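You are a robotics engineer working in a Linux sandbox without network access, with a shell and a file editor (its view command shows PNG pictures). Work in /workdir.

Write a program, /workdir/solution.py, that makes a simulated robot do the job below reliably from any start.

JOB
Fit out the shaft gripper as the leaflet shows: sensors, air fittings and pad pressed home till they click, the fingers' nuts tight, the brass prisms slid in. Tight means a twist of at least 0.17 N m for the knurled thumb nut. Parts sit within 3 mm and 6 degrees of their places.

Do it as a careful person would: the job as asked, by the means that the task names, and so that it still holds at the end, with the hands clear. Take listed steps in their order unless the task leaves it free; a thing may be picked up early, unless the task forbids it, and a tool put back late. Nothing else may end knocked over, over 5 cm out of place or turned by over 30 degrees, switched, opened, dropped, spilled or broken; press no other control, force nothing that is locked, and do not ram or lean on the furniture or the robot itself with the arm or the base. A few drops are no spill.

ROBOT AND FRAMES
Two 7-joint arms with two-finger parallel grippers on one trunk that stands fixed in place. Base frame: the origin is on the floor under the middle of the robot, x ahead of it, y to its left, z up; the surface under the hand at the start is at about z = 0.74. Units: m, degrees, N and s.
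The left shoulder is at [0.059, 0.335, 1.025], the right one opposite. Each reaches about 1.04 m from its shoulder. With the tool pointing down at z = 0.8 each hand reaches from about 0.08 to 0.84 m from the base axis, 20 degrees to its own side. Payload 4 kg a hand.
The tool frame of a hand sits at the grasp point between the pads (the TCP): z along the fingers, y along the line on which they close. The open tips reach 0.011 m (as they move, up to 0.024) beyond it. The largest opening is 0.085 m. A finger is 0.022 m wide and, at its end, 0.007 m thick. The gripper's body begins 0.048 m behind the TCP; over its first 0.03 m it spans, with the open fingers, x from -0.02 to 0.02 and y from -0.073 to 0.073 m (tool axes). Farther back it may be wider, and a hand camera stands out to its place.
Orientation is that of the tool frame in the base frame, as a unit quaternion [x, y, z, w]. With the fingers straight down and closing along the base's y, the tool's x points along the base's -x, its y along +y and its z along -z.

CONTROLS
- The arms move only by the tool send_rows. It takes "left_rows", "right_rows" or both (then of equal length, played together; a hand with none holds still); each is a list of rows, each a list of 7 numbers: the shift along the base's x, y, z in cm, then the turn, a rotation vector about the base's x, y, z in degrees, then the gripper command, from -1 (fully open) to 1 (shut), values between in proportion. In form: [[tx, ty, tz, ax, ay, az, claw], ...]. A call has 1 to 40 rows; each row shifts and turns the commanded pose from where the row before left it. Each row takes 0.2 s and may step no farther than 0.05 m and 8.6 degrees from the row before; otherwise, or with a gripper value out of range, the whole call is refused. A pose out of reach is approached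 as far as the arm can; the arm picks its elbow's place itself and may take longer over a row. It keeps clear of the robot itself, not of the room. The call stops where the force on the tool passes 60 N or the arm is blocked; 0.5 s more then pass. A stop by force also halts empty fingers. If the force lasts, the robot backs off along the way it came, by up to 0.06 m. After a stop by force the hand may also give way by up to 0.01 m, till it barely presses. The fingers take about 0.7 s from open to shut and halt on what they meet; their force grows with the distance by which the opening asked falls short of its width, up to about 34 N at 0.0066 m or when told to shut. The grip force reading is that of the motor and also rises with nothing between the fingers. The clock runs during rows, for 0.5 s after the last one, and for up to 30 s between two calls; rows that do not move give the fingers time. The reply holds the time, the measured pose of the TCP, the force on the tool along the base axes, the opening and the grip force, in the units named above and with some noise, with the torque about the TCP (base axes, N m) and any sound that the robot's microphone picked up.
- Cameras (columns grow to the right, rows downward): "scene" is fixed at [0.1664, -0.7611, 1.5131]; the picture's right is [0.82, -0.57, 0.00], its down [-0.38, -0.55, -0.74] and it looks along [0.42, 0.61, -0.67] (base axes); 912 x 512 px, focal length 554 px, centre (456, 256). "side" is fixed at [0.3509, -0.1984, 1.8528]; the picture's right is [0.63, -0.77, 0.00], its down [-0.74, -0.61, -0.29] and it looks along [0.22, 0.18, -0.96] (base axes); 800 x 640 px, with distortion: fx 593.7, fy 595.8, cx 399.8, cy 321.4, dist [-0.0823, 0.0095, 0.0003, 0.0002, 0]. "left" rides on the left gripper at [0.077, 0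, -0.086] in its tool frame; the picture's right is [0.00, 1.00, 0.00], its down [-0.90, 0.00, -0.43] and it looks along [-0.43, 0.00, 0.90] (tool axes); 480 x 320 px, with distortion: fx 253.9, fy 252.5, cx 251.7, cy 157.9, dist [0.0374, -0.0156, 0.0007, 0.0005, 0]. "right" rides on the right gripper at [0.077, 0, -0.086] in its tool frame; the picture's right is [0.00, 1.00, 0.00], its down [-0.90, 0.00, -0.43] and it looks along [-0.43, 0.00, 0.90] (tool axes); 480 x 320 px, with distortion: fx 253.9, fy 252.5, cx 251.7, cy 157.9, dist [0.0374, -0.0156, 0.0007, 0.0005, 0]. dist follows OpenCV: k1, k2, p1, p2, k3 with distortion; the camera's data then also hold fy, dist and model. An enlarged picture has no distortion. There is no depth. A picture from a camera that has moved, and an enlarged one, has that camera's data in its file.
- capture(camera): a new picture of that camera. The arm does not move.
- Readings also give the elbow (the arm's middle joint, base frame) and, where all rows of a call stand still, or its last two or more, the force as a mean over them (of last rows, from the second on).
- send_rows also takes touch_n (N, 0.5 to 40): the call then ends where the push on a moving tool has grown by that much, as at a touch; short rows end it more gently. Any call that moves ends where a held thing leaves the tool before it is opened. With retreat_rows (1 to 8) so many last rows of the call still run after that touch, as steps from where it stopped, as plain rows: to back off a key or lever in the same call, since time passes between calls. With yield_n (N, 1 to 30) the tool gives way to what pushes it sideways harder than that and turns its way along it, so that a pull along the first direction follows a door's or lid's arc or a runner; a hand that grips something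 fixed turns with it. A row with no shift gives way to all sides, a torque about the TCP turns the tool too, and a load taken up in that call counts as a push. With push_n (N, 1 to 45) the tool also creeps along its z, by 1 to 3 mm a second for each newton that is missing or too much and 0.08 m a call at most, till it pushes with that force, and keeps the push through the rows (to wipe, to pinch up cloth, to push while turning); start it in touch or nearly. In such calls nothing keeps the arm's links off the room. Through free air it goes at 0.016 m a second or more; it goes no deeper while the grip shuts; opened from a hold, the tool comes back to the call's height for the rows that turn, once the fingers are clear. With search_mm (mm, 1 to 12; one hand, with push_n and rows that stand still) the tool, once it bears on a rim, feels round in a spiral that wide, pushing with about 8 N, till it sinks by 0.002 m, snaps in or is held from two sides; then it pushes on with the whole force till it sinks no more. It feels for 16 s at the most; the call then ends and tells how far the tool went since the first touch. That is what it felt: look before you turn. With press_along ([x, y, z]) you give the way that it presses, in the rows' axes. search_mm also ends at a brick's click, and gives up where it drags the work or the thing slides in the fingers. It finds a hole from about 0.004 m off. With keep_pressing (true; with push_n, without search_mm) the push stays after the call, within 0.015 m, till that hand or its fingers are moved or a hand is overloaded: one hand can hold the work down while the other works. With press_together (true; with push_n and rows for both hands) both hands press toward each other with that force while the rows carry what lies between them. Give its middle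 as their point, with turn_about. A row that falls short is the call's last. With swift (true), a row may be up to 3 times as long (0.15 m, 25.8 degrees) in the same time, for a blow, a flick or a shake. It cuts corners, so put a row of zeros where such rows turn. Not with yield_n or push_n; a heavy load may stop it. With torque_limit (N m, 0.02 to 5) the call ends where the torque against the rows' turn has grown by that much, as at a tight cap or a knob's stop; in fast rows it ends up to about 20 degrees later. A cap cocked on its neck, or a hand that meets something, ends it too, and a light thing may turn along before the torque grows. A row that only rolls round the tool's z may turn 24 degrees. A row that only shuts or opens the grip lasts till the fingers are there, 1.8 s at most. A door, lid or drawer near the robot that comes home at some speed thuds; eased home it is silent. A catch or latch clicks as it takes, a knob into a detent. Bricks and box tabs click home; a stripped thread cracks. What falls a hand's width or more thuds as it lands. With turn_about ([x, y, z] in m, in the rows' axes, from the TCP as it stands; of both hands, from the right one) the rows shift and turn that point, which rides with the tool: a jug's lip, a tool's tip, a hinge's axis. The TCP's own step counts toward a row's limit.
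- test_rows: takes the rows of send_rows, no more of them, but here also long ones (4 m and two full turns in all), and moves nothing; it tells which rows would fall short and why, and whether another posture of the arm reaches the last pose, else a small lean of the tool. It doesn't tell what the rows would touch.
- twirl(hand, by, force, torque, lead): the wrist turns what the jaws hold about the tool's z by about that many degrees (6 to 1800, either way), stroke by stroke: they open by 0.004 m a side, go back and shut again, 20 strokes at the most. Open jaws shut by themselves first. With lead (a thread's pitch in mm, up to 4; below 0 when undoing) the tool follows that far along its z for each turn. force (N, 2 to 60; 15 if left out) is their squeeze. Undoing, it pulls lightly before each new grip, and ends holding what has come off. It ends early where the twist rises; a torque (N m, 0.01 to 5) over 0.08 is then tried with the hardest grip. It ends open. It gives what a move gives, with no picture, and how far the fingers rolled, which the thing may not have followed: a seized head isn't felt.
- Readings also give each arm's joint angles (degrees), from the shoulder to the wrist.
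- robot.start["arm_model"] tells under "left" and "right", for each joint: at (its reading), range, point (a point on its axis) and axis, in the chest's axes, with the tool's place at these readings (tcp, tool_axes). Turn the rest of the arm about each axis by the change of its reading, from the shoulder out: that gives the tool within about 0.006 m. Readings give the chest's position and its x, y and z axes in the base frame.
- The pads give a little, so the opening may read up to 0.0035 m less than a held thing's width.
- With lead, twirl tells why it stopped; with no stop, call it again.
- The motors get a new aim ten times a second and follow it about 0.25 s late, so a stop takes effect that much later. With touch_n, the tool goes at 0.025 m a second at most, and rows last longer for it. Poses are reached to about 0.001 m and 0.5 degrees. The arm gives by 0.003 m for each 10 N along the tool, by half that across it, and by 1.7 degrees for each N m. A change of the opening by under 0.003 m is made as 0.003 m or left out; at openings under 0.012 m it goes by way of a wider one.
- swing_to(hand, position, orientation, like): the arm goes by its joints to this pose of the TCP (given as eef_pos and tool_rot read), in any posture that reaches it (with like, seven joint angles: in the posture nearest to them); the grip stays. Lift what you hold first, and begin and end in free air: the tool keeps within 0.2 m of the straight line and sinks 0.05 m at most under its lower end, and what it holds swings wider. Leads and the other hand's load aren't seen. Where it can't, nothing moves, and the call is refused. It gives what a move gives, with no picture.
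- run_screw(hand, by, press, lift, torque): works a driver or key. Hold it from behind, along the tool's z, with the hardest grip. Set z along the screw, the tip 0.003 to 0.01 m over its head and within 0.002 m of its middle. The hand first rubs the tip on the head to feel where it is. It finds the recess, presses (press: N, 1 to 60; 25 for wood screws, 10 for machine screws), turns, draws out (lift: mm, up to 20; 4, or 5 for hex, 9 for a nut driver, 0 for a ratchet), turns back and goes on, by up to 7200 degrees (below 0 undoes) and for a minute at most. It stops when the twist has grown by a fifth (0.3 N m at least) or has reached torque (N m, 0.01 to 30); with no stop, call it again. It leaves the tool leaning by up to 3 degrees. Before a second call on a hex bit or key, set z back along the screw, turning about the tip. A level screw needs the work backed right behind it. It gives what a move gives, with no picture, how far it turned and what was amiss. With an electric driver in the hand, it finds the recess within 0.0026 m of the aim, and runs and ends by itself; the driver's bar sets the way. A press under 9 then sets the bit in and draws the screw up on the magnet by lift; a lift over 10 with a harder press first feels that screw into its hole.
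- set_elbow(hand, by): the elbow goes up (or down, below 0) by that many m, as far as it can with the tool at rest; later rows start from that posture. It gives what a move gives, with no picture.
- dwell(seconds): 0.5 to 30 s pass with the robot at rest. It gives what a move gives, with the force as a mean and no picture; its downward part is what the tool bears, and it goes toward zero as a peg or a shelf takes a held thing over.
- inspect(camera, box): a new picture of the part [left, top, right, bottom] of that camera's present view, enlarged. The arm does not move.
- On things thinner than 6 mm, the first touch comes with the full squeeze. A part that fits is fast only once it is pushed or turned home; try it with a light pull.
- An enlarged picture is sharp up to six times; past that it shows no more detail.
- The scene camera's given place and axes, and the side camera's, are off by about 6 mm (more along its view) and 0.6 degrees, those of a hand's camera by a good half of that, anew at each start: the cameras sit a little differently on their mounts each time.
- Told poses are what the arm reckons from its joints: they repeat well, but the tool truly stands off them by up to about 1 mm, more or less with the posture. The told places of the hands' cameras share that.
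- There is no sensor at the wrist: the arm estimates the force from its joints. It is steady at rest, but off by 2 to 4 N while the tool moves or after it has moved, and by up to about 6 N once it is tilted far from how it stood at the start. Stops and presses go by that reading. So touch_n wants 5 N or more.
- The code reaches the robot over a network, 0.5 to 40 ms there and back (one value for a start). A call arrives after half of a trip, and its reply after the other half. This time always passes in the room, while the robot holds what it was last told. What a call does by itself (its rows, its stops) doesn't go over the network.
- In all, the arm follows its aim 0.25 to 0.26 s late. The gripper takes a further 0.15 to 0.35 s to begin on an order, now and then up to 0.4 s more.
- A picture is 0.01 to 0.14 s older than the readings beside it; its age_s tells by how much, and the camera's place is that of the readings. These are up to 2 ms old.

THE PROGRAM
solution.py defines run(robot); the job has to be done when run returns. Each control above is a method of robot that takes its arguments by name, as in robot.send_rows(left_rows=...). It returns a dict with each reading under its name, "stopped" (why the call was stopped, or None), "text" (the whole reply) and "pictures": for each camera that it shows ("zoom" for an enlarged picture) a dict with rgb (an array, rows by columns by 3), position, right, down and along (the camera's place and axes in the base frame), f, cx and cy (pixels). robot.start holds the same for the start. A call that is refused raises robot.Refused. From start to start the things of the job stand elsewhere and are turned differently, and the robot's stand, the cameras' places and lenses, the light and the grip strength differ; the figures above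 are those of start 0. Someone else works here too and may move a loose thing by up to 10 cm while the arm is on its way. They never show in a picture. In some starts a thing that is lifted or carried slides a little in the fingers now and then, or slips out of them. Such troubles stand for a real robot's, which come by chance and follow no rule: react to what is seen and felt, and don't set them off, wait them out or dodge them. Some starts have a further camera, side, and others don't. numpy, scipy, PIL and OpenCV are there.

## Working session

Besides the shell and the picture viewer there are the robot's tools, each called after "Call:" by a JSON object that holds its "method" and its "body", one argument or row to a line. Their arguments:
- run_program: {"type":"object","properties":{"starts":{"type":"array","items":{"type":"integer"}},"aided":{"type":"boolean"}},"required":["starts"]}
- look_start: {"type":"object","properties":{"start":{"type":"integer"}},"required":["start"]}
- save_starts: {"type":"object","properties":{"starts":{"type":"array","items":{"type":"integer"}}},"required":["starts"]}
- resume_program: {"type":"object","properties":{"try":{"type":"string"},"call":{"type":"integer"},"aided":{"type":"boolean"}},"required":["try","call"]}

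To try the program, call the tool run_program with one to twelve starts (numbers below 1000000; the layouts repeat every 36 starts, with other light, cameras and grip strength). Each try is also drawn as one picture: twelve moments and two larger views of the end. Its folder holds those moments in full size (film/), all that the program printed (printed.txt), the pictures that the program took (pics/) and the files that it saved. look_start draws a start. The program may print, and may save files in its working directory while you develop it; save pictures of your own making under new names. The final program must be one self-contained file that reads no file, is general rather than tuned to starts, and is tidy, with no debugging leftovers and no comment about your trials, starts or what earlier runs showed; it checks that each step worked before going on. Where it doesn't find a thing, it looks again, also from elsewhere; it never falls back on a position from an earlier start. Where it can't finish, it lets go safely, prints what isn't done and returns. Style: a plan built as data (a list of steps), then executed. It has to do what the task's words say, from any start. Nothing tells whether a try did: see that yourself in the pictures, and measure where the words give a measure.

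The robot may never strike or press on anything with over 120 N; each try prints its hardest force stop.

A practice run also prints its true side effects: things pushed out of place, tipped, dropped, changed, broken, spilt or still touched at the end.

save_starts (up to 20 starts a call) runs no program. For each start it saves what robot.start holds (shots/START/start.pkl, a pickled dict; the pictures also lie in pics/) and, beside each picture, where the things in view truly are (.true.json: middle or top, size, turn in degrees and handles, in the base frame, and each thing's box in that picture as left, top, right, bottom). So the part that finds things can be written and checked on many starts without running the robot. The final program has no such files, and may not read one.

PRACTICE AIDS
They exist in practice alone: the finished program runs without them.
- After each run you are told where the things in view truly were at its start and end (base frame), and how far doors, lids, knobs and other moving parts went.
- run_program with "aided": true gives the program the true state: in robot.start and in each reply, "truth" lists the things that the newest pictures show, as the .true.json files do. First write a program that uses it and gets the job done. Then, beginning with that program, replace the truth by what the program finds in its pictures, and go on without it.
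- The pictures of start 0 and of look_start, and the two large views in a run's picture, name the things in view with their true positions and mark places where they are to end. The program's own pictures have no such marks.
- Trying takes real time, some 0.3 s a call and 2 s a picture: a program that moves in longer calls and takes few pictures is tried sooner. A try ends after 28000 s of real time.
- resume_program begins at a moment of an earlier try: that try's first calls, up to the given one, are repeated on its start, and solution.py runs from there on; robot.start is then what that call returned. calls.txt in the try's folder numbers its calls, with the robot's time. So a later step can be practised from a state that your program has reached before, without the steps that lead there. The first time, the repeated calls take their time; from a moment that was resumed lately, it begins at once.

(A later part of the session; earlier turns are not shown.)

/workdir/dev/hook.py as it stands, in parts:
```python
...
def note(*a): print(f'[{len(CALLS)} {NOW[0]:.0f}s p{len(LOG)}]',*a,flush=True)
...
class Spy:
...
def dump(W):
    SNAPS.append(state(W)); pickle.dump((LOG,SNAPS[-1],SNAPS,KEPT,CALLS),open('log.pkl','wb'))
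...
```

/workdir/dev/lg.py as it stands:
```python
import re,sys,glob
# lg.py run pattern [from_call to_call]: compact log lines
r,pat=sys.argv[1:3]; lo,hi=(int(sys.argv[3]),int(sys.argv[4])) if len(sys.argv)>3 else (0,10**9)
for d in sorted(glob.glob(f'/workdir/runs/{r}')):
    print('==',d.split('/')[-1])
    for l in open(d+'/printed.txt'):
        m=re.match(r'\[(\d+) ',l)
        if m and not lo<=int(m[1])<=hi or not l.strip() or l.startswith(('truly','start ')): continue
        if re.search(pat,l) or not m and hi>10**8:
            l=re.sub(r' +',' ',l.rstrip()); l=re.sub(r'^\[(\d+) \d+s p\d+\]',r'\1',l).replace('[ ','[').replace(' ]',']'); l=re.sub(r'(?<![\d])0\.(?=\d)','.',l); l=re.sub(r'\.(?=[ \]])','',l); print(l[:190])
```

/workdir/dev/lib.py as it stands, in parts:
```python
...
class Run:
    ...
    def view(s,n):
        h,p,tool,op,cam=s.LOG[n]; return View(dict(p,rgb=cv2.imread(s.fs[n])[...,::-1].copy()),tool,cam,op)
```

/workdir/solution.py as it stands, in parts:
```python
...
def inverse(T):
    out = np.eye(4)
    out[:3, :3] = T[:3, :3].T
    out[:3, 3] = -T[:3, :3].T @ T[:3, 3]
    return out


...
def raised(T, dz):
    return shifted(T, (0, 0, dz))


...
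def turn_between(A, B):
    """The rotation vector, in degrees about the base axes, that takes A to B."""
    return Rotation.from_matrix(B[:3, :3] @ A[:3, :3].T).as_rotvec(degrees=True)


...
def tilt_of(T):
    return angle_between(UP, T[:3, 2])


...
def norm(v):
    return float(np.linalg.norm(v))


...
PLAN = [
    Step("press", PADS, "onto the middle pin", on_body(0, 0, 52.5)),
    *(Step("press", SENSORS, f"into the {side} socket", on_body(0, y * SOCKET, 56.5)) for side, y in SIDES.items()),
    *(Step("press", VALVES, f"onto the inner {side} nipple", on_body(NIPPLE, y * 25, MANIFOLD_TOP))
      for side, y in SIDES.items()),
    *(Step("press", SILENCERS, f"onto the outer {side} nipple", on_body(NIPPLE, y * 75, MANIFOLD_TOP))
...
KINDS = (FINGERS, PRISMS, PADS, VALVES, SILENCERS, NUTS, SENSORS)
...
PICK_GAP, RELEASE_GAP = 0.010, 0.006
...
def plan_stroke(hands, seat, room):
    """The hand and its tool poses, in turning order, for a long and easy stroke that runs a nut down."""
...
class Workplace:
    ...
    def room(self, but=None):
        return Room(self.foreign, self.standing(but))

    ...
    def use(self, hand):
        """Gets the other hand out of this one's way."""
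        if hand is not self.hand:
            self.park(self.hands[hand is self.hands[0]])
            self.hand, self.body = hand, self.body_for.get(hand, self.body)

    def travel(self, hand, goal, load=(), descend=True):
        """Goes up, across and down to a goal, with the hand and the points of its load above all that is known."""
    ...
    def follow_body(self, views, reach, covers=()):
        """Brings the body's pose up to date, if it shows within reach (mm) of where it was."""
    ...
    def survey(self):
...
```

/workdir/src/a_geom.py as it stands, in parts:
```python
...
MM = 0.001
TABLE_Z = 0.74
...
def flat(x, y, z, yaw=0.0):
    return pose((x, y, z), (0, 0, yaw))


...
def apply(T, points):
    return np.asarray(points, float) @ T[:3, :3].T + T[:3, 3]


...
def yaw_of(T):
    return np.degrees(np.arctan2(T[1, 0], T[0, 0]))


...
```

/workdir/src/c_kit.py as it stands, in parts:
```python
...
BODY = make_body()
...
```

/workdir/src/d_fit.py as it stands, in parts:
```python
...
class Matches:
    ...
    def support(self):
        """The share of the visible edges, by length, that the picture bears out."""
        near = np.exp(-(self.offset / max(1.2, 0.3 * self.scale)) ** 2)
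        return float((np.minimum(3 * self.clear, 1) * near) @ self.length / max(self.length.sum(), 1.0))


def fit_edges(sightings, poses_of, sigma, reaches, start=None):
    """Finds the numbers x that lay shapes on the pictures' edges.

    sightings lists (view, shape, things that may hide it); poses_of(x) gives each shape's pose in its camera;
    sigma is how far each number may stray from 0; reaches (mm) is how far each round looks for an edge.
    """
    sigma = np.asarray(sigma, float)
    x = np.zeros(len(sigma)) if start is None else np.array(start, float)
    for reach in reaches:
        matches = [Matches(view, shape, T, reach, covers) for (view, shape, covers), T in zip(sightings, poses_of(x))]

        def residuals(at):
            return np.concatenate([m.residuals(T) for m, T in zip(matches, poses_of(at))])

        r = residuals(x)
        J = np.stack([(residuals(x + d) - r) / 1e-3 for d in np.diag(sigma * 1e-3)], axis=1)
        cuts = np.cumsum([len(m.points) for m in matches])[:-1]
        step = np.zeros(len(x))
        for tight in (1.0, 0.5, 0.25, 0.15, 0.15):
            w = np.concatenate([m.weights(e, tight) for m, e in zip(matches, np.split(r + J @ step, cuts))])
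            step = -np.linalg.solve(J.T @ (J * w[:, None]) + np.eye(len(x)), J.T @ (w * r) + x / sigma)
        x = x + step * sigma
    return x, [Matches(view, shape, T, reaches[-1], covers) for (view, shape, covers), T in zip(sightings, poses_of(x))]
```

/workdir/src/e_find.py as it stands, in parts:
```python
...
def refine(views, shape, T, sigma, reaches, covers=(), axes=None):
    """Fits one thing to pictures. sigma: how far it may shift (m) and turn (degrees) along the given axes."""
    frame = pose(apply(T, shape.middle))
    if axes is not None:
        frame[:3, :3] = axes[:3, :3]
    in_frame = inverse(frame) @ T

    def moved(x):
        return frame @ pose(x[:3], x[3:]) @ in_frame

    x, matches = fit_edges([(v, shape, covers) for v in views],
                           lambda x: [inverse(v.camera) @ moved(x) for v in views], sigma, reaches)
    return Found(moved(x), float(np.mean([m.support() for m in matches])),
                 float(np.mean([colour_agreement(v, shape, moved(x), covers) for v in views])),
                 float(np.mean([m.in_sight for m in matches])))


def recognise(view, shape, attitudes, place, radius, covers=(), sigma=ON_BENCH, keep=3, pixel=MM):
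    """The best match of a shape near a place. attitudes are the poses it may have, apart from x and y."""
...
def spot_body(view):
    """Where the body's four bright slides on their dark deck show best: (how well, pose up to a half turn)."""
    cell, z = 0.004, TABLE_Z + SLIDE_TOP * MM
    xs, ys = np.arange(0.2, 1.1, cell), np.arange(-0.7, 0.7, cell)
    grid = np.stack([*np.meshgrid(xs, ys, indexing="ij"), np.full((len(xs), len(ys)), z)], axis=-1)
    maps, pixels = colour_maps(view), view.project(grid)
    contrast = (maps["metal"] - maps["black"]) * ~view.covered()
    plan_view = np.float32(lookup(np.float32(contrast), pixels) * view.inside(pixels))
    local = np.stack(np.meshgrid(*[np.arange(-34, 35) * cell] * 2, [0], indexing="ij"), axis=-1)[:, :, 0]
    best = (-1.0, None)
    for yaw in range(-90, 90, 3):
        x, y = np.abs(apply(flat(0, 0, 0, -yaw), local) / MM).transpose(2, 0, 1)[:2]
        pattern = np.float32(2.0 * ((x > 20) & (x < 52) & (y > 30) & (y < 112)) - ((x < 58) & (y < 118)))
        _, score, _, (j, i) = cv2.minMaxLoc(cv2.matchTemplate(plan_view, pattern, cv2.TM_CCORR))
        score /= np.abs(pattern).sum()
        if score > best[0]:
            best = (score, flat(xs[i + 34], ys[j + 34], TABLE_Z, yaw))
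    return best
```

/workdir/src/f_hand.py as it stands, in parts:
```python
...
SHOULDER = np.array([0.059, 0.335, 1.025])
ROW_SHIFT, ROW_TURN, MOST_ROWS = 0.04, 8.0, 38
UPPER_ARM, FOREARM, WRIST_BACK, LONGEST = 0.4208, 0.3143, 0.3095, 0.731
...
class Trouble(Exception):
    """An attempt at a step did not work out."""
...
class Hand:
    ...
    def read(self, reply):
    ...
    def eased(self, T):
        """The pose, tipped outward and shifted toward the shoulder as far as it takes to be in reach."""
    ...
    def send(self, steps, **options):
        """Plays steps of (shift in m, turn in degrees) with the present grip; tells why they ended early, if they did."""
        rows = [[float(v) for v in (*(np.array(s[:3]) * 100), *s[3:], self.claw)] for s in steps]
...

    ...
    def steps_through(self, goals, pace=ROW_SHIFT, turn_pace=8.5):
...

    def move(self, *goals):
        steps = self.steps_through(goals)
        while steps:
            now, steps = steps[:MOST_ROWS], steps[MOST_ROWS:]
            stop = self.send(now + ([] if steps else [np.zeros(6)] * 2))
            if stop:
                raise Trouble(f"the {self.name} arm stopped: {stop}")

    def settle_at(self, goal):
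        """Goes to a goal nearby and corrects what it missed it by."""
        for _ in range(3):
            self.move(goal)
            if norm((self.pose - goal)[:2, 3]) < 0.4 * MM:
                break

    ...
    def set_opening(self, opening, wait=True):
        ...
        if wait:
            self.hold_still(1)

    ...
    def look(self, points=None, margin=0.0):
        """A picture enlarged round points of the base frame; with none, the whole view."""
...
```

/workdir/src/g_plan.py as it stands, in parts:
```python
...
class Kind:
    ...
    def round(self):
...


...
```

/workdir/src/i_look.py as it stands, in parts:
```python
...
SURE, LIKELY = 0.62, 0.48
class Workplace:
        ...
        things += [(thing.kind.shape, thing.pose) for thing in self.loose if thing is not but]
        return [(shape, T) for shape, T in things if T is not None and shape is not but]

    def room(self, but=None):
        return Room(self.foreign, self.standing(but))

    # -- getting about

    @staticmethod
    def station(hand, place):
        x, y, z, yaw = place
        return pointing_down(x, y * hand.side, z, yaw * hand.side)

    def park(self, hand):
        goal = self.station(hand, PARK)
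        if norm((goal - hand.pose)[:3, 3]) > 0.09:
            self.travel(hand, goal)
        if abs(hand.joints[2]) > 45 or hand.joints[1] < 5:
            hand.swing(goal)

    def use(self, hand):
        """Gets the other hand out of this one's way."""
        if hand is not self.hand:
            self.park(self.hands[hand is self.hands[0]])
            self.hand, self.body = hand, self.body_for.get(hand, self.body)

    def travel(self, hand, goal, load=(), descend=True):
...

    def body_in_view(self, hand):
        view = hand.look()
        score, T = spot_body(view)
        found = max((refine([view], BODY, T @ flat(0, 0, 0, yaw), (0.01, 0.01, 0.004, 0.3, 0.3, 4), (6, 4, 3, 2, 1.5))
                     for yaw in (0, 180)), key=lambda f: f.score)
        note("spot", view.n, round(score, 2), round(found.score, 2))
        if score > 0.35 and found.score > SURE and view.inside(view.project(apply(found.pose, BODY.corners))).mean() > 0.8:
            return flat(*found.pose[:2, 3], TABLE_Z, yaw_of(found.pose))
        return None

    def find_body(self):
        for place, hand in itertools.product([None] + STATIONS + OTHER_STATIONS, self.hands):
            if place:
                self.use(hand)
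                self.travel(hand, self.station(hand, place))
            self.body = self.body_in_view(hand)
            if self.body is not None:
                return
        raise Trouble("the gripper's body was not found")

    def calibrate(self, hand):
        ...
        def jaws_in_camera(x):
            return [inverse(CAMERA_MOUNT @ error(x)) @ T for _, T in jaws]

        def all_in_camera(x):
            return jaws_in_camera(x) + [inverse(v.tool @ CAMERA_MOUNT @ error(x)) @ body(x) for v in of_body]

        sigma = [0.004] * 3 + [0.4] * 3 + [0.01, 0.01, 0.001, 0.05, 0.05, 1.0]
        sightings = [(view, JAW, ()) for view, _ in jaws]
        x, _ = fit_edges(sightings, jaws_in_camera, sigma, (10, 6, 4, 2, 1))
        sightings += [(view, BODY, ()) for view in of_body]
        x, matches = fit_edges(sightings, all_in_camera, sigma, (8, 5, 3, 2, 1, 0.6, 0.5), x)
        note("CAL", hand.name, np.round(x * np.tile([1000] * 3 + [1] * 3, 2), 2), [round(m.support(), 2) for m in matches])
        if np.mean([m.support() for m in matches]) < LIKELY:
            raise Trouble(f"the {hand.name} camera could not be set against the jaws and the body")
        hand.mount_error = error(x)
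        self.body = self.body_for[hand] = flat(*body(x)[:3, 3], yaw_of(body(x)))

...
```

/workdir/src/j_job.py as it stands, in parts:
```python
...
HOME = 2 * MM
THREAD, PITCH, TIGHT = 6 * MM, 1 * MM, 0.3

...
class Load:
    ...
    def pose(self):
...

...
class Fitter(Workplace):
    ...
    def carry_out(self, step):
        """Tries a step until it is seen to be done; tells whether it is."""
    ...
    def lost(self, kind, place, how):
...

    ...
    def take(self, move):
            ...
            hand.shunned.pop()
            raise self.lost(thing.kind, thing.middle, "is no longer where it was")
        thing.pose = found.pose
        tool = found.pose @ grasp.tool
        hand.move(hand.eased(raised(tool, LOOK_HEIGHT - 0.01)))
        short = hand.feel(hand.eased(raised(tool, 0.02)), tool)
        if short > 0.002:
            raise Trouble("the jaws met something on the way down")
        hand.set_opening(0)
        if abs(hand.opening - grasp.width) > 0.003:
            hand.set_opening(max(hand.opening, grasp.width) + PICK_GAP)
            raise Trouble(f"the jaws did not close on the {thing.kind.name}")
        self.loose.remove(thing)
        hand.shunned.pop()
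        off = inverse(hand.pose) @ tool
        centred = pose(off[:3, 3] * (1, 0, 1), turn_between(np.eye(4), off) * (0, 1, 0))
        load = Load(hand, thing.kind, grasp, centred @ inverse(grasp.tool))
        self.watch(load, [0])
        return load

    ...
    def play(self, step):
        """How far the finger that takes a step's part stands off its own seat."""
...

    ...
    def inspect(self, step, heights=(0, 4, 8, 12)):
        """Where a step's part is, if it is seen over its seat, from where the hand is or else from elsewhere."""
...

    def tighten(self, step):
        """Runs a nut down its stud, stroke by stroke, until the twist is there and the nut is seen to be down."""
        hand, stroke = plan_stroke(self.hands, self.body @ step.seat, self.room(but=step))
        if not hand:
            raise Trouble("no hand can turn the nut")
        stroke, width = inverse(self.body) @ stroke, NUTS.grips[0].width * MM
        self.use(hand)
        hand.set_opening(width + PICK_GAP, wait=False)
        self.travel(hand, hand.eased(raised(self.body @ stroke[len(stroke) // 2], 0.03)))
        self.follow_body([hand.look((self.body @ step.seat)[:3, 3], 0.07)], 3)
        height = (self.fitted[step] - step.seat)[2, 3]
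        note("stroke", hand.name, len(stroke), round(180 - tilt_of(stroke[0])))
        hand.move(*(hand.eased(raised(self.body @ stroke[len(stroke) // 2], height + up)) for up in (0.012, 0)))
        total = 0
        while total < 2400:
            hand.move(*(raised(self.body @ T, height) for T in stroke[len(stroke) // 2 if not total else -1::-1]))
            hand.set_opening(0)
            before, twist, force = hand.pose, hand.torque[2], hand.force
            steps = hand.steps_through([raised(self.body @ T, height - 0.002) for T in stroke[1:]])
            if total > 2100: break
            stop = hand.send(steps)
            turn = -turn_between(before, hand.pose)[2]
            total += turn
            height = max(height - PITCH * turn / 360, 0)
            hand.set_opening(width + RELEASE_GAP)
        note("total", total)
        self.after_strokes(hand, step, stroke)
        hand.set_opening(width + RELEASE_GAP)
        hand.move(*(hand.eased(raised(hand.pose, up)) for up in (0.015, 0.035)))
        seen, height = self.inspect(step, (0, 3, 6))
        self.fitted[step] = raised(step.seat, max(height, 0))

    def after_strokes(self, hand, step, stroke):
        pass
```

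```bash
cd /workdir && python - <<'EOF'
import re
p='src/i_look.py'; s=open(p).read()
old=s[s.index("    def body_in_view"):s.index("    def find_body")]
new='''    @staticmethod
    def body_in_view(view):
        T = spot_body(view)
        turns = [T @ flat(0, 0, 0, half + yaw) for half in (0, 180) for yaw in range(-6, 7, 3)]
        found = recognise(view, BODY, turns, apply(T, BODY.middle), 0.09, sigma=(0.01, 0.01, 0.004, 0.3, 0.3, 4), pixel=2 * MM)
        note("spot", view.n, round(found.score, 2), round(found.in_sight, 2))
        if found.score > SURE and found.in_sight > 0.6:
            return flat(*found.pose[:2, 3], TABLE_Z, yaw_of(found.pose))
        return None

'''
s=s.replace(old,new).replace("self.body_in_view(hand)","self.body_in_view(hand.look())")
s=s.replace("""        x, _ = fit_edges(sightings, jaws_in_camera, sigma, (10, 6, 4, 2, 1))
""","""        guesses = itertools.product((-6, -3, 0, 3, 6), (-4, 0, 4), (-6, 0, 6), *[[0]] * 3)
        x, _ = max((fit_edges(sightings, jaws_in_camera, sigma, (5, 3, 2, 1), np.array(guess) * MM) for guess in guesses),
                   key=lambda fit: support_of(fit[1]))
""").replace("if np.mean([m.support() for m in matches]) < LIKELY:","if support_of(matches) < LIKELY:")
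open(p,'w').write(s)
p='src/e_find.py'; s=open(p).read()
s=s.replace("float(np.mean([m.support() for m in matches])),","support_of(matches),")
s=s.replace('''"""Where the body's four bright slides on their dark deck show best: (how well, pose up to a half turn)."""''','''"""Where the body's four bright slides on their dark deck show best: its pose, up to a half turn."""''')
s=s.replace("""            best = (score, flat(xs[i + 34], ys[j + 34], TABLE_Z, yaw))
    return best""","""            best = (score, flat(xs[i + 34], ys[j + 34], TABLE_Z, yaw))
    return best[1]""")
open(p,'w').write(s)
p='src/d_fit.py'; s=open(p).read()
s=s.replace('''def fit_edges(''','''def support_of(matches):
    return float(np.mean([m.support() for m in matches]))


def fit_edges(''')
open(p,'w').write(s)
EOF
cd dev && cat > t_grip.py <<'EOF'
import glob,pickle,numpy as np
for d in sorted(glob.glob('/workdir/runs/01[345]*')):
    try: C=pickle.load(open(d+'/log.pkl','rb'))[4]
    except Exception as e: continue
    o=[]
    for h in('left','right'):
        f=[r[h+'_gripper_force'] for n,k,r in C if h+'_gripper_force' in r and n=='send_rows' and h+'_rows' in k and k[h+'_rows'][0][6]>.99 and r[h+'_opening']>.01]
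        o.append(np.median(f) if f else None)
    print(d[14:],o,end='; ')
EOF
python t_grip.py; grep -n "" ../runs/015_start9/printed.txt | tail -5 | cut -c1-200; ls ../runs/015_start9
```

```text
013_start1 [None, None]; 013_start10 [np.float64(31.8), np.float64(31.8)]; 013_start12 [np.float64(32.75), np.float64(32.8)]; 013_start2 [np.float64(28.8), np.float64(28.8)]; 013_start4 [np.float64(41.7), np.float64(41.9)]; 013_start5 [np.float64(43.7), np.float64(43.8)]; 013_start8 [np.float64(32.8), np.float64(32.8)]; 013_start9 [np.float64(43.9), np.float64(43.8)]; 014_start1 [np.float64(32.8), np.float64(32.8)]; 014_start12 [np.float64(32.9), np.float64(32.8)]; 014_start3 [np.float64(37.8), np.float64(37.8)]; 014_start9 [np.float64(43.8), np.float64(43.8)]; 015_start13 [None, None]; 015_start14 [np.float64(28.8), None]; 015_start15 [np.float64(41.8), None]; 015_start7 [None, None]; 015_start9 [np.float64(43.9), np.float64(43.8)]; 103:[277 441s p82] STOPPED stopped in row 3 (right hand): the torque grew by the amount asked; the commanded pose is now the measured one
104:[278 441s p83] EXP 0.5 8.5 stop 9 32 -0.13 -0.16
105:[283 446s p84] EXP 0.7 8.5 - 30 33 -0.03 0.07
106:[286 449s p85] check 84 0.71 [-0.5  0.   0.  -0.1  0.3  0. ]
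107:                                                                                                                                                                                                    
calls.txt
film
film.png
log.pkl
pics
printed.txt
solution.py
```

```bash
cd /workdir && python - <<'EOF'
p='src/j_job.py'; s=open(p).read()
s=s[:s.index("    def tighten(self, step):")]+'''    def tighten(self, step):
        """Runs a nut down its stud and turns on, till the twist is felt and the nut is seen to be down."""
        hand, stroke = plan_stroke(self.hands, self.body @ step.seat, self.room(but=step))
        if not hand:
            raise Trouble("no hand can turn the nut")
        stroke, middle = inverse(self.body) @ stroke, len(stroke) // 2
        height = (self.fitted[step] - step.seat)[2, 3]
        self.use(hand)
        hand.set_opening(NUT_WIDTH + PICK_GAP, wait=False)
        self.travel(hand, hand.eased(raised(self.body @ stroke[middle], 0.03)))
        self.follow_body([hand.look((self.body @ step.seat)[:3, 3], 0.07)], 3)
        stroke = self.body @ stroke
        note("stroke", hand.name, len(stroke), round(180 - tilt_of(stroke[0])))
        hand.move(hand.eased(raised(stroke[middle], height + 0.012)), *(raised(T, height) for T in stroke[middle::-1]))
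        twists = []
        while len(twists) < 2 or (len(twists) < 6 and np.mean(twists) < TIGHT):
            hand.set_opening(0)
            if abs(hand.opening - NUT_WIDTH) > 0.003:
                break
            if height > -0.1 * MM:
                self.sweep(hand, [raised(T, height) for T in stroke], push=0.002)
                height -= PITCH * norm(turn_between(stroke[0], stroke[-1])) / 360
            else:
                twists.append(self.sweep(hand, stroke, readings=6) - self.sweep(hand, stroke, readings=6))
        note("twists", np.array(twists))
        self.after_strokes(hand, step, stroke)
        hand.set_opening(NUT_WIDTH + RELEASE_GAP)
        hand.move(*stroke[:middle + 1], *(hand.eased(raised(stroke[middle], up)) for up in (0.015, 0.035)))
        _, height = self.inspect(step, (0, 3, 6))
        self.fitted[step] = raised(step.seat, np.clip(height, 0, THREAD))
        if height > HOME or np.mean(twists or 0) < TIGHT:
            raise Trouble("the nut is not tight")

    @staticmethod
    def sweep(hand, stroke, push=0.0, readings=1, pace=None):
        """Turns the hand through a stroke, opens it and goes back; tells the mean torque against the turn."""
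        steps = hand.steps_through([raised(T, -push) for T in stroke[1:]], turn_pace=pace or (8.5 if push else 2))
        torques = []
        for leg in np.array_split(steps, readings):
            hand.play(list(leg))
            torques.append(hand.torque[2])
        if readings > 1: note("sweep", pace, np.array(torques))
        hand.set_opening(NUT_WIDTH + RELEASE_GAP)
        hand.move(*stroke[::-1])
        return np.mean(torques)

    def after_strokes(self, hand, step, stroke):
        pass
'''
s=s.replace("THREAD, PITCH, TIGHT = 6 * MM, 1 * MM, 0.3","NUT_WIDTH, THREAD, PITCH, TIGHT = 24.6 * MM, 6 * MM, 1 * MM, 0.17")
s=s.replace('''            hand.set_opening(max(hand.opening, grasp.width) + PICK_GAP)
            raise Trouble(f"the jaws did not close on the {thing.kind.name}")
        self.loose.remove(thing)
''','''            hand.set_opening(max(hand.opening, grasp.width) + PICK_GAP)
            raise self.lost(thing.kind, thing.middle, "is not between the jaws")
''').replace('''        hand.set_opening(0)
        if abs(hand.opening - grasp.width) > 0.003:''','''        hand.set_opening(0)
        self.loose.remove(thing)
        if abs(hand.opening - grasp.width) > 0.003:''')
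open(p,'w').write(s)
p='src/f_hand.py'; s=open(p).read()
old=s[s.index("    def move(self, *goals):"):s.index("    def settle_at")]
s=s.replace(old,'''    def play(self, steps):
        for first in range(0, len(steps), MOST_ROWS):
            stop = self.send(steps[first:first + MOST_ROWS])
            if stop:
                raise Trouble(f"the {self.name} arm stopped: {stop}")

    def move(self, *goals):
        self.play(self.steps_through(goals) + [np.zeros(6)] * 2)

''').replace("0.04, 8.0, 38","0.04, 8.0, 40")
open(p,'w').write(s)
EOF
cat > dev/t8.py <<'EOF'
def after_strokes(self,hand,step,stroke):
    for pace in (8.5,4,1,8.5,4,1):
        hand.set_opening(0)
        note('EXP',pace,round(self.sweep(hand,stroke,readings=6,pace=pace)-self.sweep(hand,stroke,readings=6,pace=pace),2))
Fitter.after_strokes=after_strokes
def run(robot):
    W=Fitter(Spy(robot))
    try:
        W.survey(); dump(W)
        note('FOUND',[(k.name,sum(t.kind is k for t in W.loose)) for k in KINDS])
        for i in (7,11):
            ok=W.carry_out(PLAN[i]); dump(W)
            if not ok: note('FAILED',i); break
    except Exception: traceback.print_exc(file=sys.stdout)
    dump(W); print(' '*3000)
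ATTEMPTS=3
EOF
cat src/[a-y]_*.py dev/hook.py dev/t8.py > solution.py; python -c "import solution"
```

```text
(no output)
```

Call:
{"method": "run_program", "body": {
  "starts": [3,7,13,14]
}}

```text
start 3: the program ran to its end; ended at 20 s after 14 calls; force stops 0; side effects: none; picture: runs/016_start3/film.png
truly, at the start (base frame, m): gripper finger middle [0.478, 0.214, 0.776], turned 135.0 degrees; prism insert middle [0.517, -0.057, 0.758], turned -152.0 degrees; gripper finger middle [0.855, 0.352, 0.776], turned -74.0 degrees; prism insert middle [0.535, -0.308, 0.758], turned 158.0 degrees; gripper finger middle [0.658, 0.326, 0.776], turned -95.0 degrees; prism insert middle [0.521, 0.019, 0.758], turned 144.0 degrees; gripper finger middle [0.764, 0.604, 0.776], turned -14.0 degrees; prism insert middle [0.83, -0.304, 0.758], turned -38.0 degrees; knurled thumb nut middle [0.704, 0.433, 0.752], turned 83.0 degrees; knurled thumb nut middle [0.67, 0.532, 0.752], turned -12.0 degrees; knurled thumb nut middle [0.938, 0.403, 0.752], turned 174.0 degrees; knurled thumb nut middle [0.779, 0.305, 0.752], turned -176.0 degrees; proximity sensor middle [0.733, -0.111, 0.775], turned -112.0 degrees; throttle valve middle [0.57, 0.257, 0.758], turned -21.0 degrees; air silencer middle [0.718, -0.041, 0.76], turned -65.0 degrees; proximity sensor middle [0.713, -0.163, 0.775], turned -112.0 degrees
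truly, at the end (base frame, m): gripper finger middle [0.478, 0.214, 0.776], turned 135.0 degrees; prism insert middle [0.517, -0.057, 0.758], turned -152.0 degrees; gripper finger middle [0.855, 0.352, 0.776], turned -74.0 degrees; prism insert middle [0.535, -0.308, 0.758], turned 158.0 degrees; gripper finger middle [0.658, 0.326, 0.776], turned -95.0 degrees; prism insert middle [0.521, 0.019, 0.758], turned 144.0 degrees; gripper finger middle [0.764, 0.604, 0.776], turned -14.0 degrees; prism insert middle [0.83, -0.304, 0.758], turned -38.0 degrees; knurled thumb nut middle [0.704, 0.433, 0.752], turned 83.0 degrees; knurled thumb nut middle [0.67, 0.532, 0.752], turned -12.0 degrees; knurled thumb nut middle [0.938, 0.403, 0.752], turned 174.0 degrees; knurled thumb nut middle [0.779, 0.305, 0.752], turned -176.0 degrees; proximity sensor middle [0.733, -0.111, 0.775], turned -112.0 degrees; throttle valve middle [0.57, 0.257, 0.758], turned -21.0 degrees; air silencer middle [0.718, -0.041, 0.76], turned -65.0 degrees; proximity sensor middle [0.713, -0.163, 0.775], turned -112.0 degrees

start 7: the program ran to its end; ended at 20 s after 14 calls; force stops 0; side effects: none; picture: runs/016_start7/film.png
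truly, at the start (base frame, m): gripper finger middle [0.522, 0.031, 0.776], turned 85.0 degrees; prism insert middle [0.779, -0.104, 0.758], turned 78.0 degrees; gripper finger middle [0.673, 0.369, 0.776], turned 6.0 degrees; prism insert middle [0.67, -0.183, 0.758], turned 148.0 degrees; gripper finger middle [0.859, 0.327, 0.776], turned 14.0 degrees; prism insert middle [0.527, -0.394, 0.758], turned -145.0 degrees; gripper finger middle [0.537, 0.201, 0.776], turned 34.0 degrees; prism insert middle [0.887, -0.295, 0.758], turned -167.0 degrees; knurled thumb nut middle [0.575, 0.387, 0.752], turned 22.0 degrees; knurled thumb nut middle [0.609, 0.227, 0.752], turned -104.0 degrees; knurled thumb nut middle [0.601, 0.472, 0.752], turned -98.0 degrees; knurled thumb nut middle [0.436, 0.412, 0.752], turned -168.0 degrees; proximity sensor middle [0.747, -0.226, 0.775], turned -59.0 degrees; throttle valve middle [0.514, -0.329, 0.758], turned -34.0 degrees; air silencer middle [0.665, -0.396, 0.76], turned -3.0 degrees; proximity sensor middle [0.776, -0.274, 0.775], turned -59.0 degrees
truly, at the end (base frame, m): gripper finger middle [0.522, 0.031, 0.776], turned 85.0 degrees; prism insert middle [0.779, -0.104, 0.758], turned 78.0 degrees; gripper finger middle [0.673, 0.369, 0.776], turned 6.0 degrees; prism insert middle [0.67, -0.183, 0.758], turned 148.0 degrees; gripper finger middle [0.859, 0.327, 0.776], turned 14.0 degrees; prism insert middle [0.527, -0.394, 0.758], turned -145.0 degrees; gripper finger middle [0.537, 0.201, 0.776], turned 34.0 degrees; prism insert middle [0.887, -0.295, 0.758], turned -167.0 degrees; knurled thumb nut middle [0.575, 0.387, 0.752], turned 22.0 degrees; knurled thumb nut middle [0.609, 0.227, 0.752], turned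 -104.0 degrees; knurled thumb nut middle [0.601, 0.472, 0.752], turned -98.0 degrees; knurled thumb nut middle [0.436, 0.412, 0.752], turned -168.0 degrees; proximity sensor middle [0.747, -0.226, 0.775], turned -59.0 degrees; throttle valve middle [0.514, -0.329, 0.758], turned -34.0 degrees; air silencer middle [0.665, -0.396, 0.76], turned -3.0 degrees; proximity sensor middle [0.776, -0.274, 0.775], turned -59.0 degrees

start 13: the program ran to its end; ended at 19 s after 14 calls; force stops 0; side effects: none; picture: runs/016_start13/film.png
truly, at the start (base frame, m): gripper finger middle [0.627, 0.187, 0.776], turned 168.0 degrees; prism insert middle [0.484, -0.242, 0.758], turned -90.0 degrees; gripper finger middle [0.462, 0.359, 0.776], turned -79.0 degrees; prism insert middle [0.498, 0.117, 0.758], turned 179.0 degrees; gripper finger middle [0.705, 0.262, 0.776], turned -97.0 degrees; prism insert middle [0.597, -0.153, 0.758], turned -97.0 degrees; gripper finger middle [0.517, 0.269, 0.776], turned -15.0 degrees; prism insert middle [0.636, -0.198, 0.758], turned -109.0 degrees; knurled thumb nut middle [0.809, 0.243, 0.752], turned -46.0 degrees; knurled thumb nut middle [0.779, 0.429, 0.752], turned -68.0 degrees; knurled thumb nut middle [0.619, 0.436, 0.752], turned 143.0 degrees; knurled thumb nut middle [0.939, 0.239, 0.752], turned 151.0 degrees; proximity sensor middle [0.767, -0.217, 0.775], turned -72.0 degrees; throttle valve middle [0.492, -0.031, 0.758], turned -139.0 degrees; air silencer middle [0.54, -0.026, 0.76], turned -19.0 degrees; proximity sensor middle [0.784, -0.27, 0.775], turned -72.0 degrees
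truly, at the end (base frame, m): gripper finger middle [0.627, 0.187, 0.776], turned 168.0 degrees; prism insert middle [0.484, -0.242, 0.758], turned -90.0 degrees; gripper finger middle [0.462, 0.359, 0.776], turned -79.0 degrees; prism insert middle [0.498, 0.117, 0.758], turned 179.0 degrees; gripper finger middle [0.705, 0.262, 0.776], turned -97.0 degrees; prism insert middle [0.597, -0.153, 0.758], turned -97.0 degrees; gripper finger middle [0.517, 0.269, 0.776], turned -15.0 degrees; prism insert middle [0.636, -0.198, 0.758], turned -109.0 degrees; knurled thumb nut middle [0.809, 0.243, 0.752], turned -46.0 degrees; knurled thumb nut middle [0.779, 0.429, 0.752], turned -68.0 degrees; knurled thumb nut middle [0.619, 0.436, 0.752], turned 143.0 degrees; knurled thumb nut middle [0.939, 0.239, 0.752], turned 151.0 degrees; proximity sensor middle [0.767, -0.217, 0.775], turned -72.0 degrees; throttle valve middle [0.492, -0.031, 0.758], turned -139.0 degrees; air silencer middle [0.54, -0.026, 0.76], turned -19.0 degrees; proximity sensor middle [0.784, -0.27, 0.775], turned -72.0 degrees

start 14: the program ran to its end; ended at 21 s after 14 calls; force stops 0; side effects: none; picture: runs/016_start14/film.png
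truly, at the start (base frame, m): gripper finger middle [0.49, 0.321, 0.776], turned -20.0 degrees; prism insert middle [0.77, -0.375, 0.758], turned 123.0 degrees; gripper finger middle [0.601, 0.358, 0.776], turned -92.0 degrees; prism insert middle [0.808, -0.304, 0.758], turned 10.0 degrees; gripper finger middle [0.522, 0.098, 0.776], turned 164.0 degrees; prism insert middle [0.614, -0.478, 0.758], turned 80.0 degrees; gripper finger middle [0.814, 0.3, 0.776], turned -80.0 degrees; prism insert middle [0.55, -0.314, 0.758], turned 89.0 degrees; knurled thumb nut middle [0.702, 0.226, 0.752], turned -36.0 degrees; knurled thumb nut middle [0.69, 0.316, 0.752], turned 166.0 degrees; knurled thumb nut middle [0.436, 0.18, 0.752], turned -95.0 degrees; knurled thumb nut middle [0.856, 0.415, 0.752], turned -16.0 degrees; proximity sensor middle [0.673, -0.243, 0.775], turned -85.0 degrees; throttle valve middle [0.435, -0.356, 0.758], turned 102.0 degrees; air silencer middle [0.799, -0.029, 0.76], turned 156.0 degrees; proximity sensor middle [0.678, -0.298, 0.775], turned -85.0 degrees
truly, at the end (base frame, m): gripper finger middle [0.49, 0.321, 0.776], turned -20.0 degrees; prism insert middle [0.77, -0.375, 0.758], turned 123.0 degrees; gripper finger middle [0.601, 0.358, 0.776], turned -92.0 degrees; prism insert middle [0.808, -0.304, 0.758], turned 10.0 degrees; gripper finger middle [0.522, 0.098, 0.776], turned 164.0 degrees; prism insert middle [0.614, -0.478, 0.758], turned 80.0 degrees; gripper finger middle [0.814, 0.3, 0.776], turned -80.0 degrees; prism insert middle [0.55, -0.314, 0.758], turned 89.0 degrees; knurled thumb nut middle [0.702, 0.226, 0.752], turned -36.0 degrees; knurled thumb nut middle [0.69, 0.316, 0.752], turned 166.0 degrees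; knurled thumb nut middle [0.436, 0.18, 0.752], turned -95.0 degrees; knurled thumb nut middle [0.856, 0.415, 0.752], turned -16.0 degrees; proximity sensor middle [0.673, -0.243, 0.775], turned -85.0 degrees; throttle valve middle [0.435, -0.356, 0.758], turned 102.0 degrees; air silencer middle [0.799, -0.029, 0.76], turned 156.0 degrees; proximity sensor middle [0.678, -0.298, 0.775], turned -85.0 degrees
```

```bash
cd /workdir && tail -8 runs/016_start3/printed.txt | cut -c1-200; sed -i 's/(-6, 0, 6), \*\[\[0\]\] \* 3)/(-6, 0, 6))/; s/np.array(guess) \* MM) for guess in guesses/np.pad(guess, (0, 9)) * MM) for guess in guesses/' src/i_look.py; grep -n "guess" src/i_look.py; cat src/[a-y]_*.py dev/hook.py dev/t8.py > solution.py; python -c "import pyflakes" 
```

```text
  File "solution.py", line 1320, in <genexpr>
    x, _ = max((fit_edges(sightings, jaws_in_camera, sigma, (5, 3, 2, 1), np.array(guess) * MM) for guess in guesses),
                ~~~~~~~~~^^^^^^^^^^^^^^^^^^^^^^^^^^^^^^^^^^^^^^^^^^^^^^^^^^^^^^^^^^^^^^^^^^^^^^
  File "solution.py", line 478, in fit_edges
    J = np.stack([(residuals(x + d) - r) / 1e-3 for d in np.diag(sigma * 1e-3)], axis=1)
                             ~~^~~
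ValueError: operands could not be broadcast together with shapes (6,) (12,) 
                                                                                                                                                                                                        
129:        guesses = itertools.product((-6, -3, 0, 3, 6), (-4, 0, 4), (-6, 0, 6))
130:        x, _ = max((fit_edges(sightings, jaws_in_camera, sigma, (5, 3, 2, 1), np.pad(guess, (0, 9)) * MM) for guess in guesses),Traceback (most recent call last):
  File "<string>", line 1, in <module>
    import pyflakes
ModuleNotFoundError: No module named 'pyflakes'
```

Call:
{"method": "run_program", "body": {
  "starts": [3,7,14]
}}

```text
start 3: the program ran to its end; ended at 681 s after 435 calls; force stops 0; side effects: none; picture: runs/017_start3/film.png
truly, at the start (base frame, m): gripper finger middle [0.478, 0.214, 0.776], turned 135.0 degrees; prism insert middle [0.517, -0.057, 0.758], turned -152.0 degrees; gripper finger middle [0.855, 0.352, 0.776], turned -74.0 degrees; prism insert middle [0.535, -0.308, 0.758], turned 158.0 degrees; gripper finger middle [0.658, 0.326, 0.776], turned -95.0 degrees; prism insert middle [0.521, 0.019, 0.758], turned 144.0 degrees; gripper finger middle [0.764, 0.604, 0.776], turned -14.0 degrees; prism insert middle [0.83, -0.304, 0.758], turned -38.0 degrees; knurled thumb nut middle [0.704, 0.433, 0.752], turned 83.0 degrees; knurled thumb nut middle [0.67, 0.532, 0.752], turned -12.0 degrees; knurled thumb nut middle [0.938, 0.403, 0.752], turned 174.0 degrees; knurled thumb nut middle [0.779, 0.305, 0.752], turned -176.0 degrees; proximity sensor middle [0.733, -0.111, 0.775], turned -112.0 degrees; throttle valve middle [0.57, 0.257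, 0.758], turned -21.0 degrees; air silencer middle [0.718, -0.041, 0.76], turned -65.0 degrees; proximity sensor middle [0.713, -0.163, 0.775], turned -112.0 degrees
truly, at the end (base frame, m): gripper finger middle [0.478, 0.214, 0.776], turned 135.0 degrees; prism insert middle [0.517, -0.057, 0.758], turned -152.0 degrees; gripper finger middle [0.855, 0.352, 0.776], turned -74.0 degrees; prism insert middle [0.535, -0.308, 0.758], turned 158.0 degrees; gripper finger middle [0.767, 0.191, 0.836], turned -90.0 degrees; prism insert middle [0.521, 0.019, 0.758], turned 144.0 degrees; gripper finger middle [0.764, 0.604, 0.776], turned -14.0 degrees; prism insert middle [0.83, -0.304, 0.758], turned -38.0 degrees; knurled thumb nut middle [0.704, 0.433, 0.752], turned 83.0 degrees; knurled thumb nut middle [0.67, 0.532, 0.752], turned -12.0 degrees; knurled thumb nut middle [0.938, 0.403, 0.752], turned 174.0 degrees; knurled thumb nut middle [0.767, 0.213, 0.824], turned 101.0 degrees; proximity sensor middle [0.733, -0.111, 0.775], turned -112.0 degrees; throttle valve middle [0.57, 0.257, 0.758], turned -21.0 degrees; air silencer middle [0.718, -0.041, 0.76], turned -65.0 degrees; proximity sensor middle [0.713, -0.163, 0.775], turned -112.0 degrees

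start 7: the program ran to its end; ended at 652 s after 361 calls; force stops 0; side effects: none; picture: runs/017_start7/film.png
truly, at the start (base frame, m): gripper finger middle [0.522, 0.031, 0.776], turned 85.0 degrees; prism insert middle [0.779, -0.104, 0.758], turned 78.0 degrees; gripper finger middle [0.673, 0.369, 0.776], turned 6.0 degrees; prism insert middle [0.67, -0.183, 0.758], turned 148.0 degrees; gripper finger middle [0.859, 0.327, 0.776], turned 14.0 degrees; prism insert middle [0.527, -0.394, 0.758], turned -145.0 degrees; gripper finger middle [0.537, 0.201, 0.776], turned 34.0 degrees; prism insert middle [0.887, -0.295, 0.758], turned -167.0 degrees; knurled thumb nut middle [0.575, 0.387, 0.752], turned 22.0 degrees; knurled thumb nut middle [0.609, 0.227, 0.752], turned -104.0 degrees; knurled thumb nut middle [0.601, 0.472, 0.752], turned -98.0 degrees; knurled thumb nut middle [0.436, 0.412, 0.752], turned -168.0 degrees; proximity sensor middle [0.747, -0.226, 0.775], turned -59.0 degrees; throttle valve middle [0.514, -0.329, 0.758], turned -34.0 degrees; air silencer middle [0.665, -0.396, 0.76], turned -3.0 degrees; proximity sensor middle [0.776, -0.274, 0.775], turned -59.0 degrees
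truly, at the end (base frame, m): gripper finger middle [0.522, 0.031, 0.776], turned 85.0 degrees; prism insert middle [0.779, -0.104, 0.758], turned 78.0 degrees; gripper finger middle [0.717, 0.091, 0.836], turned -89.0 degrees; prism insert middle [0.67, -0.183, 0.758], turned 148.0 degrees; gripper finger middle [0.859, 0.327, 0.776], turned 14.0 degrees; prism insert middle [0.527, -0.394, 0.758], turned -145.0 degrees; gripper finger middle [0.537, 0.201, 0.776], turned 34.0 degrees; prism insert middle [0.887, -0.295, 0.758], turned -167.0 degrees; knurled thumb nut middle [0.575, 0.387, 0.752], turned 22.0 degrees; knurled thumb nut middle [0.609, 0.227, 0.752], turned -104.0 degrees; knurled thumb nut middle [0.717, 0.113, 0.824], turned 113.0 degrees; knurled thumb nut middle [0.436, 0.412, 0.752], turned -168.0 degrees; proximity sensor middle [0.747, -0.226, 0.775], turned -59.0 degrees; throttle valve middle [0.514, -0.329, 0.758], turned -34.0 degrees; air silencer middle [0.665, -0.396, 0.76], turned -3.0 degrees; proximity sensor middle [0.776, -0.274, 0.775], turned -59.0 degrees

start 14: the program ran to its end; ended at 639 s after 372 calls; force stops 0; side effects: none; picture: runs/017_start14/film.png
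truly, at the start (base frame, m): gripper finger middle [0.49, 0.321, 0.776], turned -20.0 degrees; prism insert middle [0.77, -0.375, 0.758], turned 123.0 degrees; gripper finger middle [0.601, 0.358, 0.776], turned -92.0 degrees; prism insert middle [0.808, -0.304, 0.758], turned 10.0 degrees; gripper finger middle [0.522, 0.098, 0.776], turned 164.0 degrees; prism insert middle [0.614, -0.478, 0.758], turned 80.0 degrees; gripper finger middle [0.814, 0.3, 0.776], turned -80.0 degrees; prism insert middle [0.55, -0.314, 0.758], turned 89.0 degrees; knurled thumb nut middle [0.702, 0.226, 0.752], turned -36.0 degrees; knurled thumb nut middle [0.69, 0.316, 0.752], turned 166.0 degrees; knurled thumb nut middle [0.436, 0.18, 0.752], turned -95.0 degrees; knurled thumb nut middle [0.856, 0.415, 0.752], turned -16.0 degrees; proximity sensor middle [0.673, -0.243, 0.775], turned -85.0 degrees; throttle valve middle [0.435, -0.356, 0.758], turned 102.0 degrees; air silencer middle [0.799, -0.029, 0.76], turned 156.0 degrees; proximity sensor middle [0.678, -0.298, 0.775], turned -85.0 degrees
truly, at the end (base frame, m): gripper finger middle [0.49, 0.321, 0.776], turned -20.0 degrees; prism insert middle [0.77, -0.375, 0.758], turned 123.0 degrees; gripper finger middle [0.717, 0.041, 0.836], turned -90.0 degrees; prism insert middle [0.808, -0.304, 0.758], turned 10.0 degrees; gripper finger middle [0.522, 0.098, 0.776], turned 164.0 degrees; prism insert middle [0.614, -0.478, 0.758], turned 80.0 degrees; gripper finger middle [0.814, 0.3, 0.776], turned -80.0 degrees; prism insert middle [0.55, -0.314, 0.758], turned 89.0 degrees; knurled thumb nut middle [0.702, 0.226, 0.752], turned -36.0 degrees; knurled thumb nut middle [0.717, 0.063, 0.824], turned 38.0 degrees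; knurled thumb nut middle [0.436, 0.18, 0.752], turned -95.0 degrees; knurled thumb nut middle [0.856, 0.415, 0.752], turned -16.0 degrees; proximity sensor middle [0.673, -0.243, 0.775], turned -85.0 degrees; throttle valve middle [0.435, -0.356, 0.758], turned 102.0 degrees; air silencer middle [0.799, -0.029, 0.76], turned 156.0 degrees; proximity sensor middle [0.678, -0.298, 0.775], turned -85.0 degrees
```

```bash
cd /workdir && python dev/lg.py '017*' 'TROUBLE|FAILED|FOUND|GIVE|MAKE|thud|crack|spot|CAL|stroke|twists|EXP|check|Error'
```

```text
== 017_start14
5 spot 0 .74 .76
14 CAL left [.42 .85 -6.9 .18 .09 -.33 -.62 .12 -.72 -0 .03 .2] [.79, .78, .74, .73, .75, .78]
46 CAL right [2.22 -1.21 3.11 -.36 -.12 .29 1.07 -.16 .42 -.03 -.01 .03] [.67, .83, .77, .8, .77, .8]
74 FOUND [('finger', 4), ('prism', 4), ('pad', 1), ('throttle valve', 2), ('silencer', 2), ('thumb nut', 4), ('sensor', 2)]
93 check 57 .73 [-.3 .9 .4 -.2 .2 -.3]
110 check 64 .77 [0 0 5.6 0 -.1 0]
112 stroke left 6 10
267 twists [.277 .295]
284 EXP 8.5 .13
301 EXP 4 .14
318 EXP 1 .34
335 EXP 8.5 .19
352 EXP 4 .27
369 EXP 1 .21
372 check 66 .82 [.2 -.1 .1 0 -.1 0]
== 017_start3
5 spot 0 .75 .82
14 CAL left [1.66 .47 1.31 .1 -.11 .13 .28 -.2 -.55 .03 .04 -.21] [.79, .8, .78, .78, .73, .81]
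50 CAL right [4.54 1.11 1.03 -.18 -.12 .35 .89 -.27 -.12 .04 -.08 -.07] [.76, .79, .72, .73, .69, .83]
75 FOUND [('finger', 4), ('prism', 4), ('pad', 1), ('throttle valve', 2), ('silencer', 2), ('thumb nut', 4), ('sensor', 2)]
92 check 58 .78 [-.1 -.2 .4 -.2 .1 0]
111 check 65 .78 [.4 0 5.9 .1 -.1 0]
113 stroke left 5 10
330 twists [.165 .167 .168 .263]
347 EXP 8.5 .17
364 EXP 4 .18
381 EXP 1 .22
398 EXP 8.5 .18
415 EXP 4 .22
432 EXP 1 .25
435 check 67 .83 [.3 .3 .3 0 0 0]
== 017_start7
5 spot 0 .76 .85
14 CAL left [-1.36 -4.28 1.51 -.17 -.03 -.04 -.28 -2.81 -.58 .02 -.01 -.15] [.82, .8, .75, .79, .75, .81]
50 CAL right [3.97 .05 -2.89 .03 .37 -.12 .24 -.59 .13 .01 -.02 .04] [.66, .78, .74, .79, .79, .83]
84 FOUND [('finger', 4), ('prism', 4), ('pad', 1), ('throttle valve', 2), ('silencer', 2), ('thumb nut', 4), ('sensor', 2)]
102 check 67 .79 [.2 .1 .2 -.3 .1 .3]
119 check 74 .71 [-.1 .3 5.3 0 -1 0]
121 stroke left 7 0
256 twists [.205 .297]
273 EXP 8.5 .19
290 EXP 4 .21
307 EXP 1 .26
324 EXP 8.5 .31
341 EXP 4 .34
358 EXP 1 .29
361 check 76 .69 [.3 .1 -.8 0 -1.1 0]
```

```bash
cd /workdir && python - <<'EOF'
import re,glob,numpy as np
for d in sorted(glob.glob('runs/017*')):
    L=[(m.group(1),np.array(m.group(2).split(),float)) for m in re.finditer(r'sweep (\S+) \[(.*?)\]',open(d+'/printed.txt').read())]
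    print(d)
    for p in('1','None','4','8.5'):
        sh=np.array([a for i,(q,a) in enumerate(L) if q==p and i%2==0]); op=np.array([a for i,(q,a) in enumerate(L) if q==p and i%2==1])
        print(p,np.round(sh.mean(0),2),round(sh.mean(),2),np.round(op.mean(0),2),round(op.mean(),2))
EOF
```

```text
runs/017_start14
1 [0.13 0.24 0.32 0.18 0.26 0.3 ] 0.24 [-0.05 -0.06 -0.06 -0.06 -0.1   0.1 ] -0.04
None [0.23 0.33 0.16 0.32 0.34 0.38] 0.29 [-0.03  0.   -0.04 -0.02 -0.02  0.14] 0.01
4 [0.24 0.13 0.18 0.16 0.14 0.21] 0.18 [-0.14 -0.06 -0.04  0.07  0.06 -0.06] -0.03
8.5 [0.12 0.24 0.11 0.18 0.16 0.22] 0.17 [ 0.01 -0.02 -0.05  0.05  0.05  0.02] 0.01
runs/017_start3
1 [0.26 0.41 0.3  0.4  0.26 0.34] 0.33 [0.1  0.15 0.1  0.12 0.04 0.08] 0.1
None [0.39 0.28 0.33 0.34 0.32 0.3 ] 0.33 [0.15 0.17 0.12 0.14 0.1  0.12] 0.14
4 [0.29 0.3  0.24 0.36 0.26 0.32] 0.3 [0.18 0.04 0.15 0.04 0.1  0.08] 0.1
8.5 [0.42 0.22 0.32 0.38 0.29 0.39] 0.34 [0.17 0.22 0.14 0.08 0.2  0.18] 0.16
runs/017_start7
1 [0.22 0.3  0.2  0.24 0.26 0.3 ] 0.25 [-0.07 -0.04 -0.06  0.05  0.08 -0.1 ] -0.02
None [0.07 0.1  0.2  0.29 0.32 0.24] 0.2 [-0.1  -0.05 -0.01 -0.01 -0.1  -0.02] -0.05
4 [0.26 0.34 0.08 0.18 0.31 0.26] 0.24 [ 0.06 -0.06 -0.04 -0.1  -0.02 -0.04] -0.03
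8.5 [0.19 0.38 0.16 0.29 0.24 0.16] 0.23 [-0.12  0.04 -0.06  0.02 -0.    0.03] -0.02
```

```bash
cd /workdir && grep -l "" runs/*/printed.txt | wc -l; grep -E "STOPPED|thud|slipped" runs/0{09,10,11,12,13,14,15,17}*/printed.txt | grep -v -E "torque grew" | cut -c1-220 | head -30; for d in runs/01[34]*; do echo -n "$d $(grep -c ' take ' $d/printed.txt); "; done
```

```text
42
runs/013_start10/printed.txt:[360 525s p178] STOPPED the twist at the wrist rose to the torque asked for
runs/013_start12/printed.txt:[395 585s p182] STOPPED the twist at the wrist rose to the torque asked for
runs/013_start12/printed.txt:[493 692s p207] STOPPED stopped in row 4 (right hand): the held thing left the tool; the commanded pose is now the measured one
runs/013_start2/printed.txt:[440 630s p190] STOPPED the twist at the wrist rose to the torque asked for
runs/013_start4/printed.txt:[364 545s p175] STOPPED the twist at the wrist rose to the torque asked for
runs/013_start5/printed.txt:[404 602s p193] STOPPED the twist at the wrist rose to the torque asked for
runs/013_start8/printed.txt:[364 564s p176] STOPPED the twist at the wrist rose to the torque asked for
runs/013_start9/printed.txt:[263 240s p138] HEARD thud
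runs/013_start9/printed.txt:[263 240s p138] STOPPED stopped in row 8 (right hand): the held thing left the tool; the commanded pose is now the measured one
runs/013_start9/printed.txt:[293 271s p147] check 146 0.83 [-0.3 -0.2  0.5  0.   0.2  0. ] ['snap', 'thud', 'snap']
runs/013_start9/printed.txt:[329 333s p161] check 160 0.82 [ 0.1 -0.1  0.4  0.1  0.2  0. ] ['snap', 'thud', 'snap']
runs/013_start9/printed.txt:[389 598s p184] STOPPED the twist at the wrist rose to the torque asked for
runs/013_start9/printed.txt:[411 632s p193] check 192 0.91 [ 0.7 -0.2 -1.5  0.   0.2  0.2] ['snap', 'thud', 'snap']
runs/013_start9/printed.txt:[431 654s p199] HEARD thud
runs/013_start9/printed.txt:[433 656s p200] check 199 0.1 [-0.2  0.  -2.8 -0.3 -0.4  0.2] ['thud', 'snap', 'thud']
runs/013_start9/printed.txt:[450 682s p207] check 206 0.92 [ 0.  -0.2 -0.5 -0.3  0.3 -0.3] ['thud', 'snap', 'thud']
runs/014_start1/printed.txt:[643 984s p180] STOPPED stopped in row 5 (left hand): the held thing left the tool; the commanded pose is now the measured one
runs/014_start1/printed.txt:[643 984s p180] TROUBLE the prism slipped out of the jaws
runs/013_start1 0; runs/013_start10 13; runs/013_start12 16; runs/013_start2 15; runs/013_start4 15; runs/013_start5 16; runs/013_start8 16; runs/013_start9 15; runs/014_start1 19; runs/014_start12 18; runs/014_start3 20; runs/014_start9 16; 
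```

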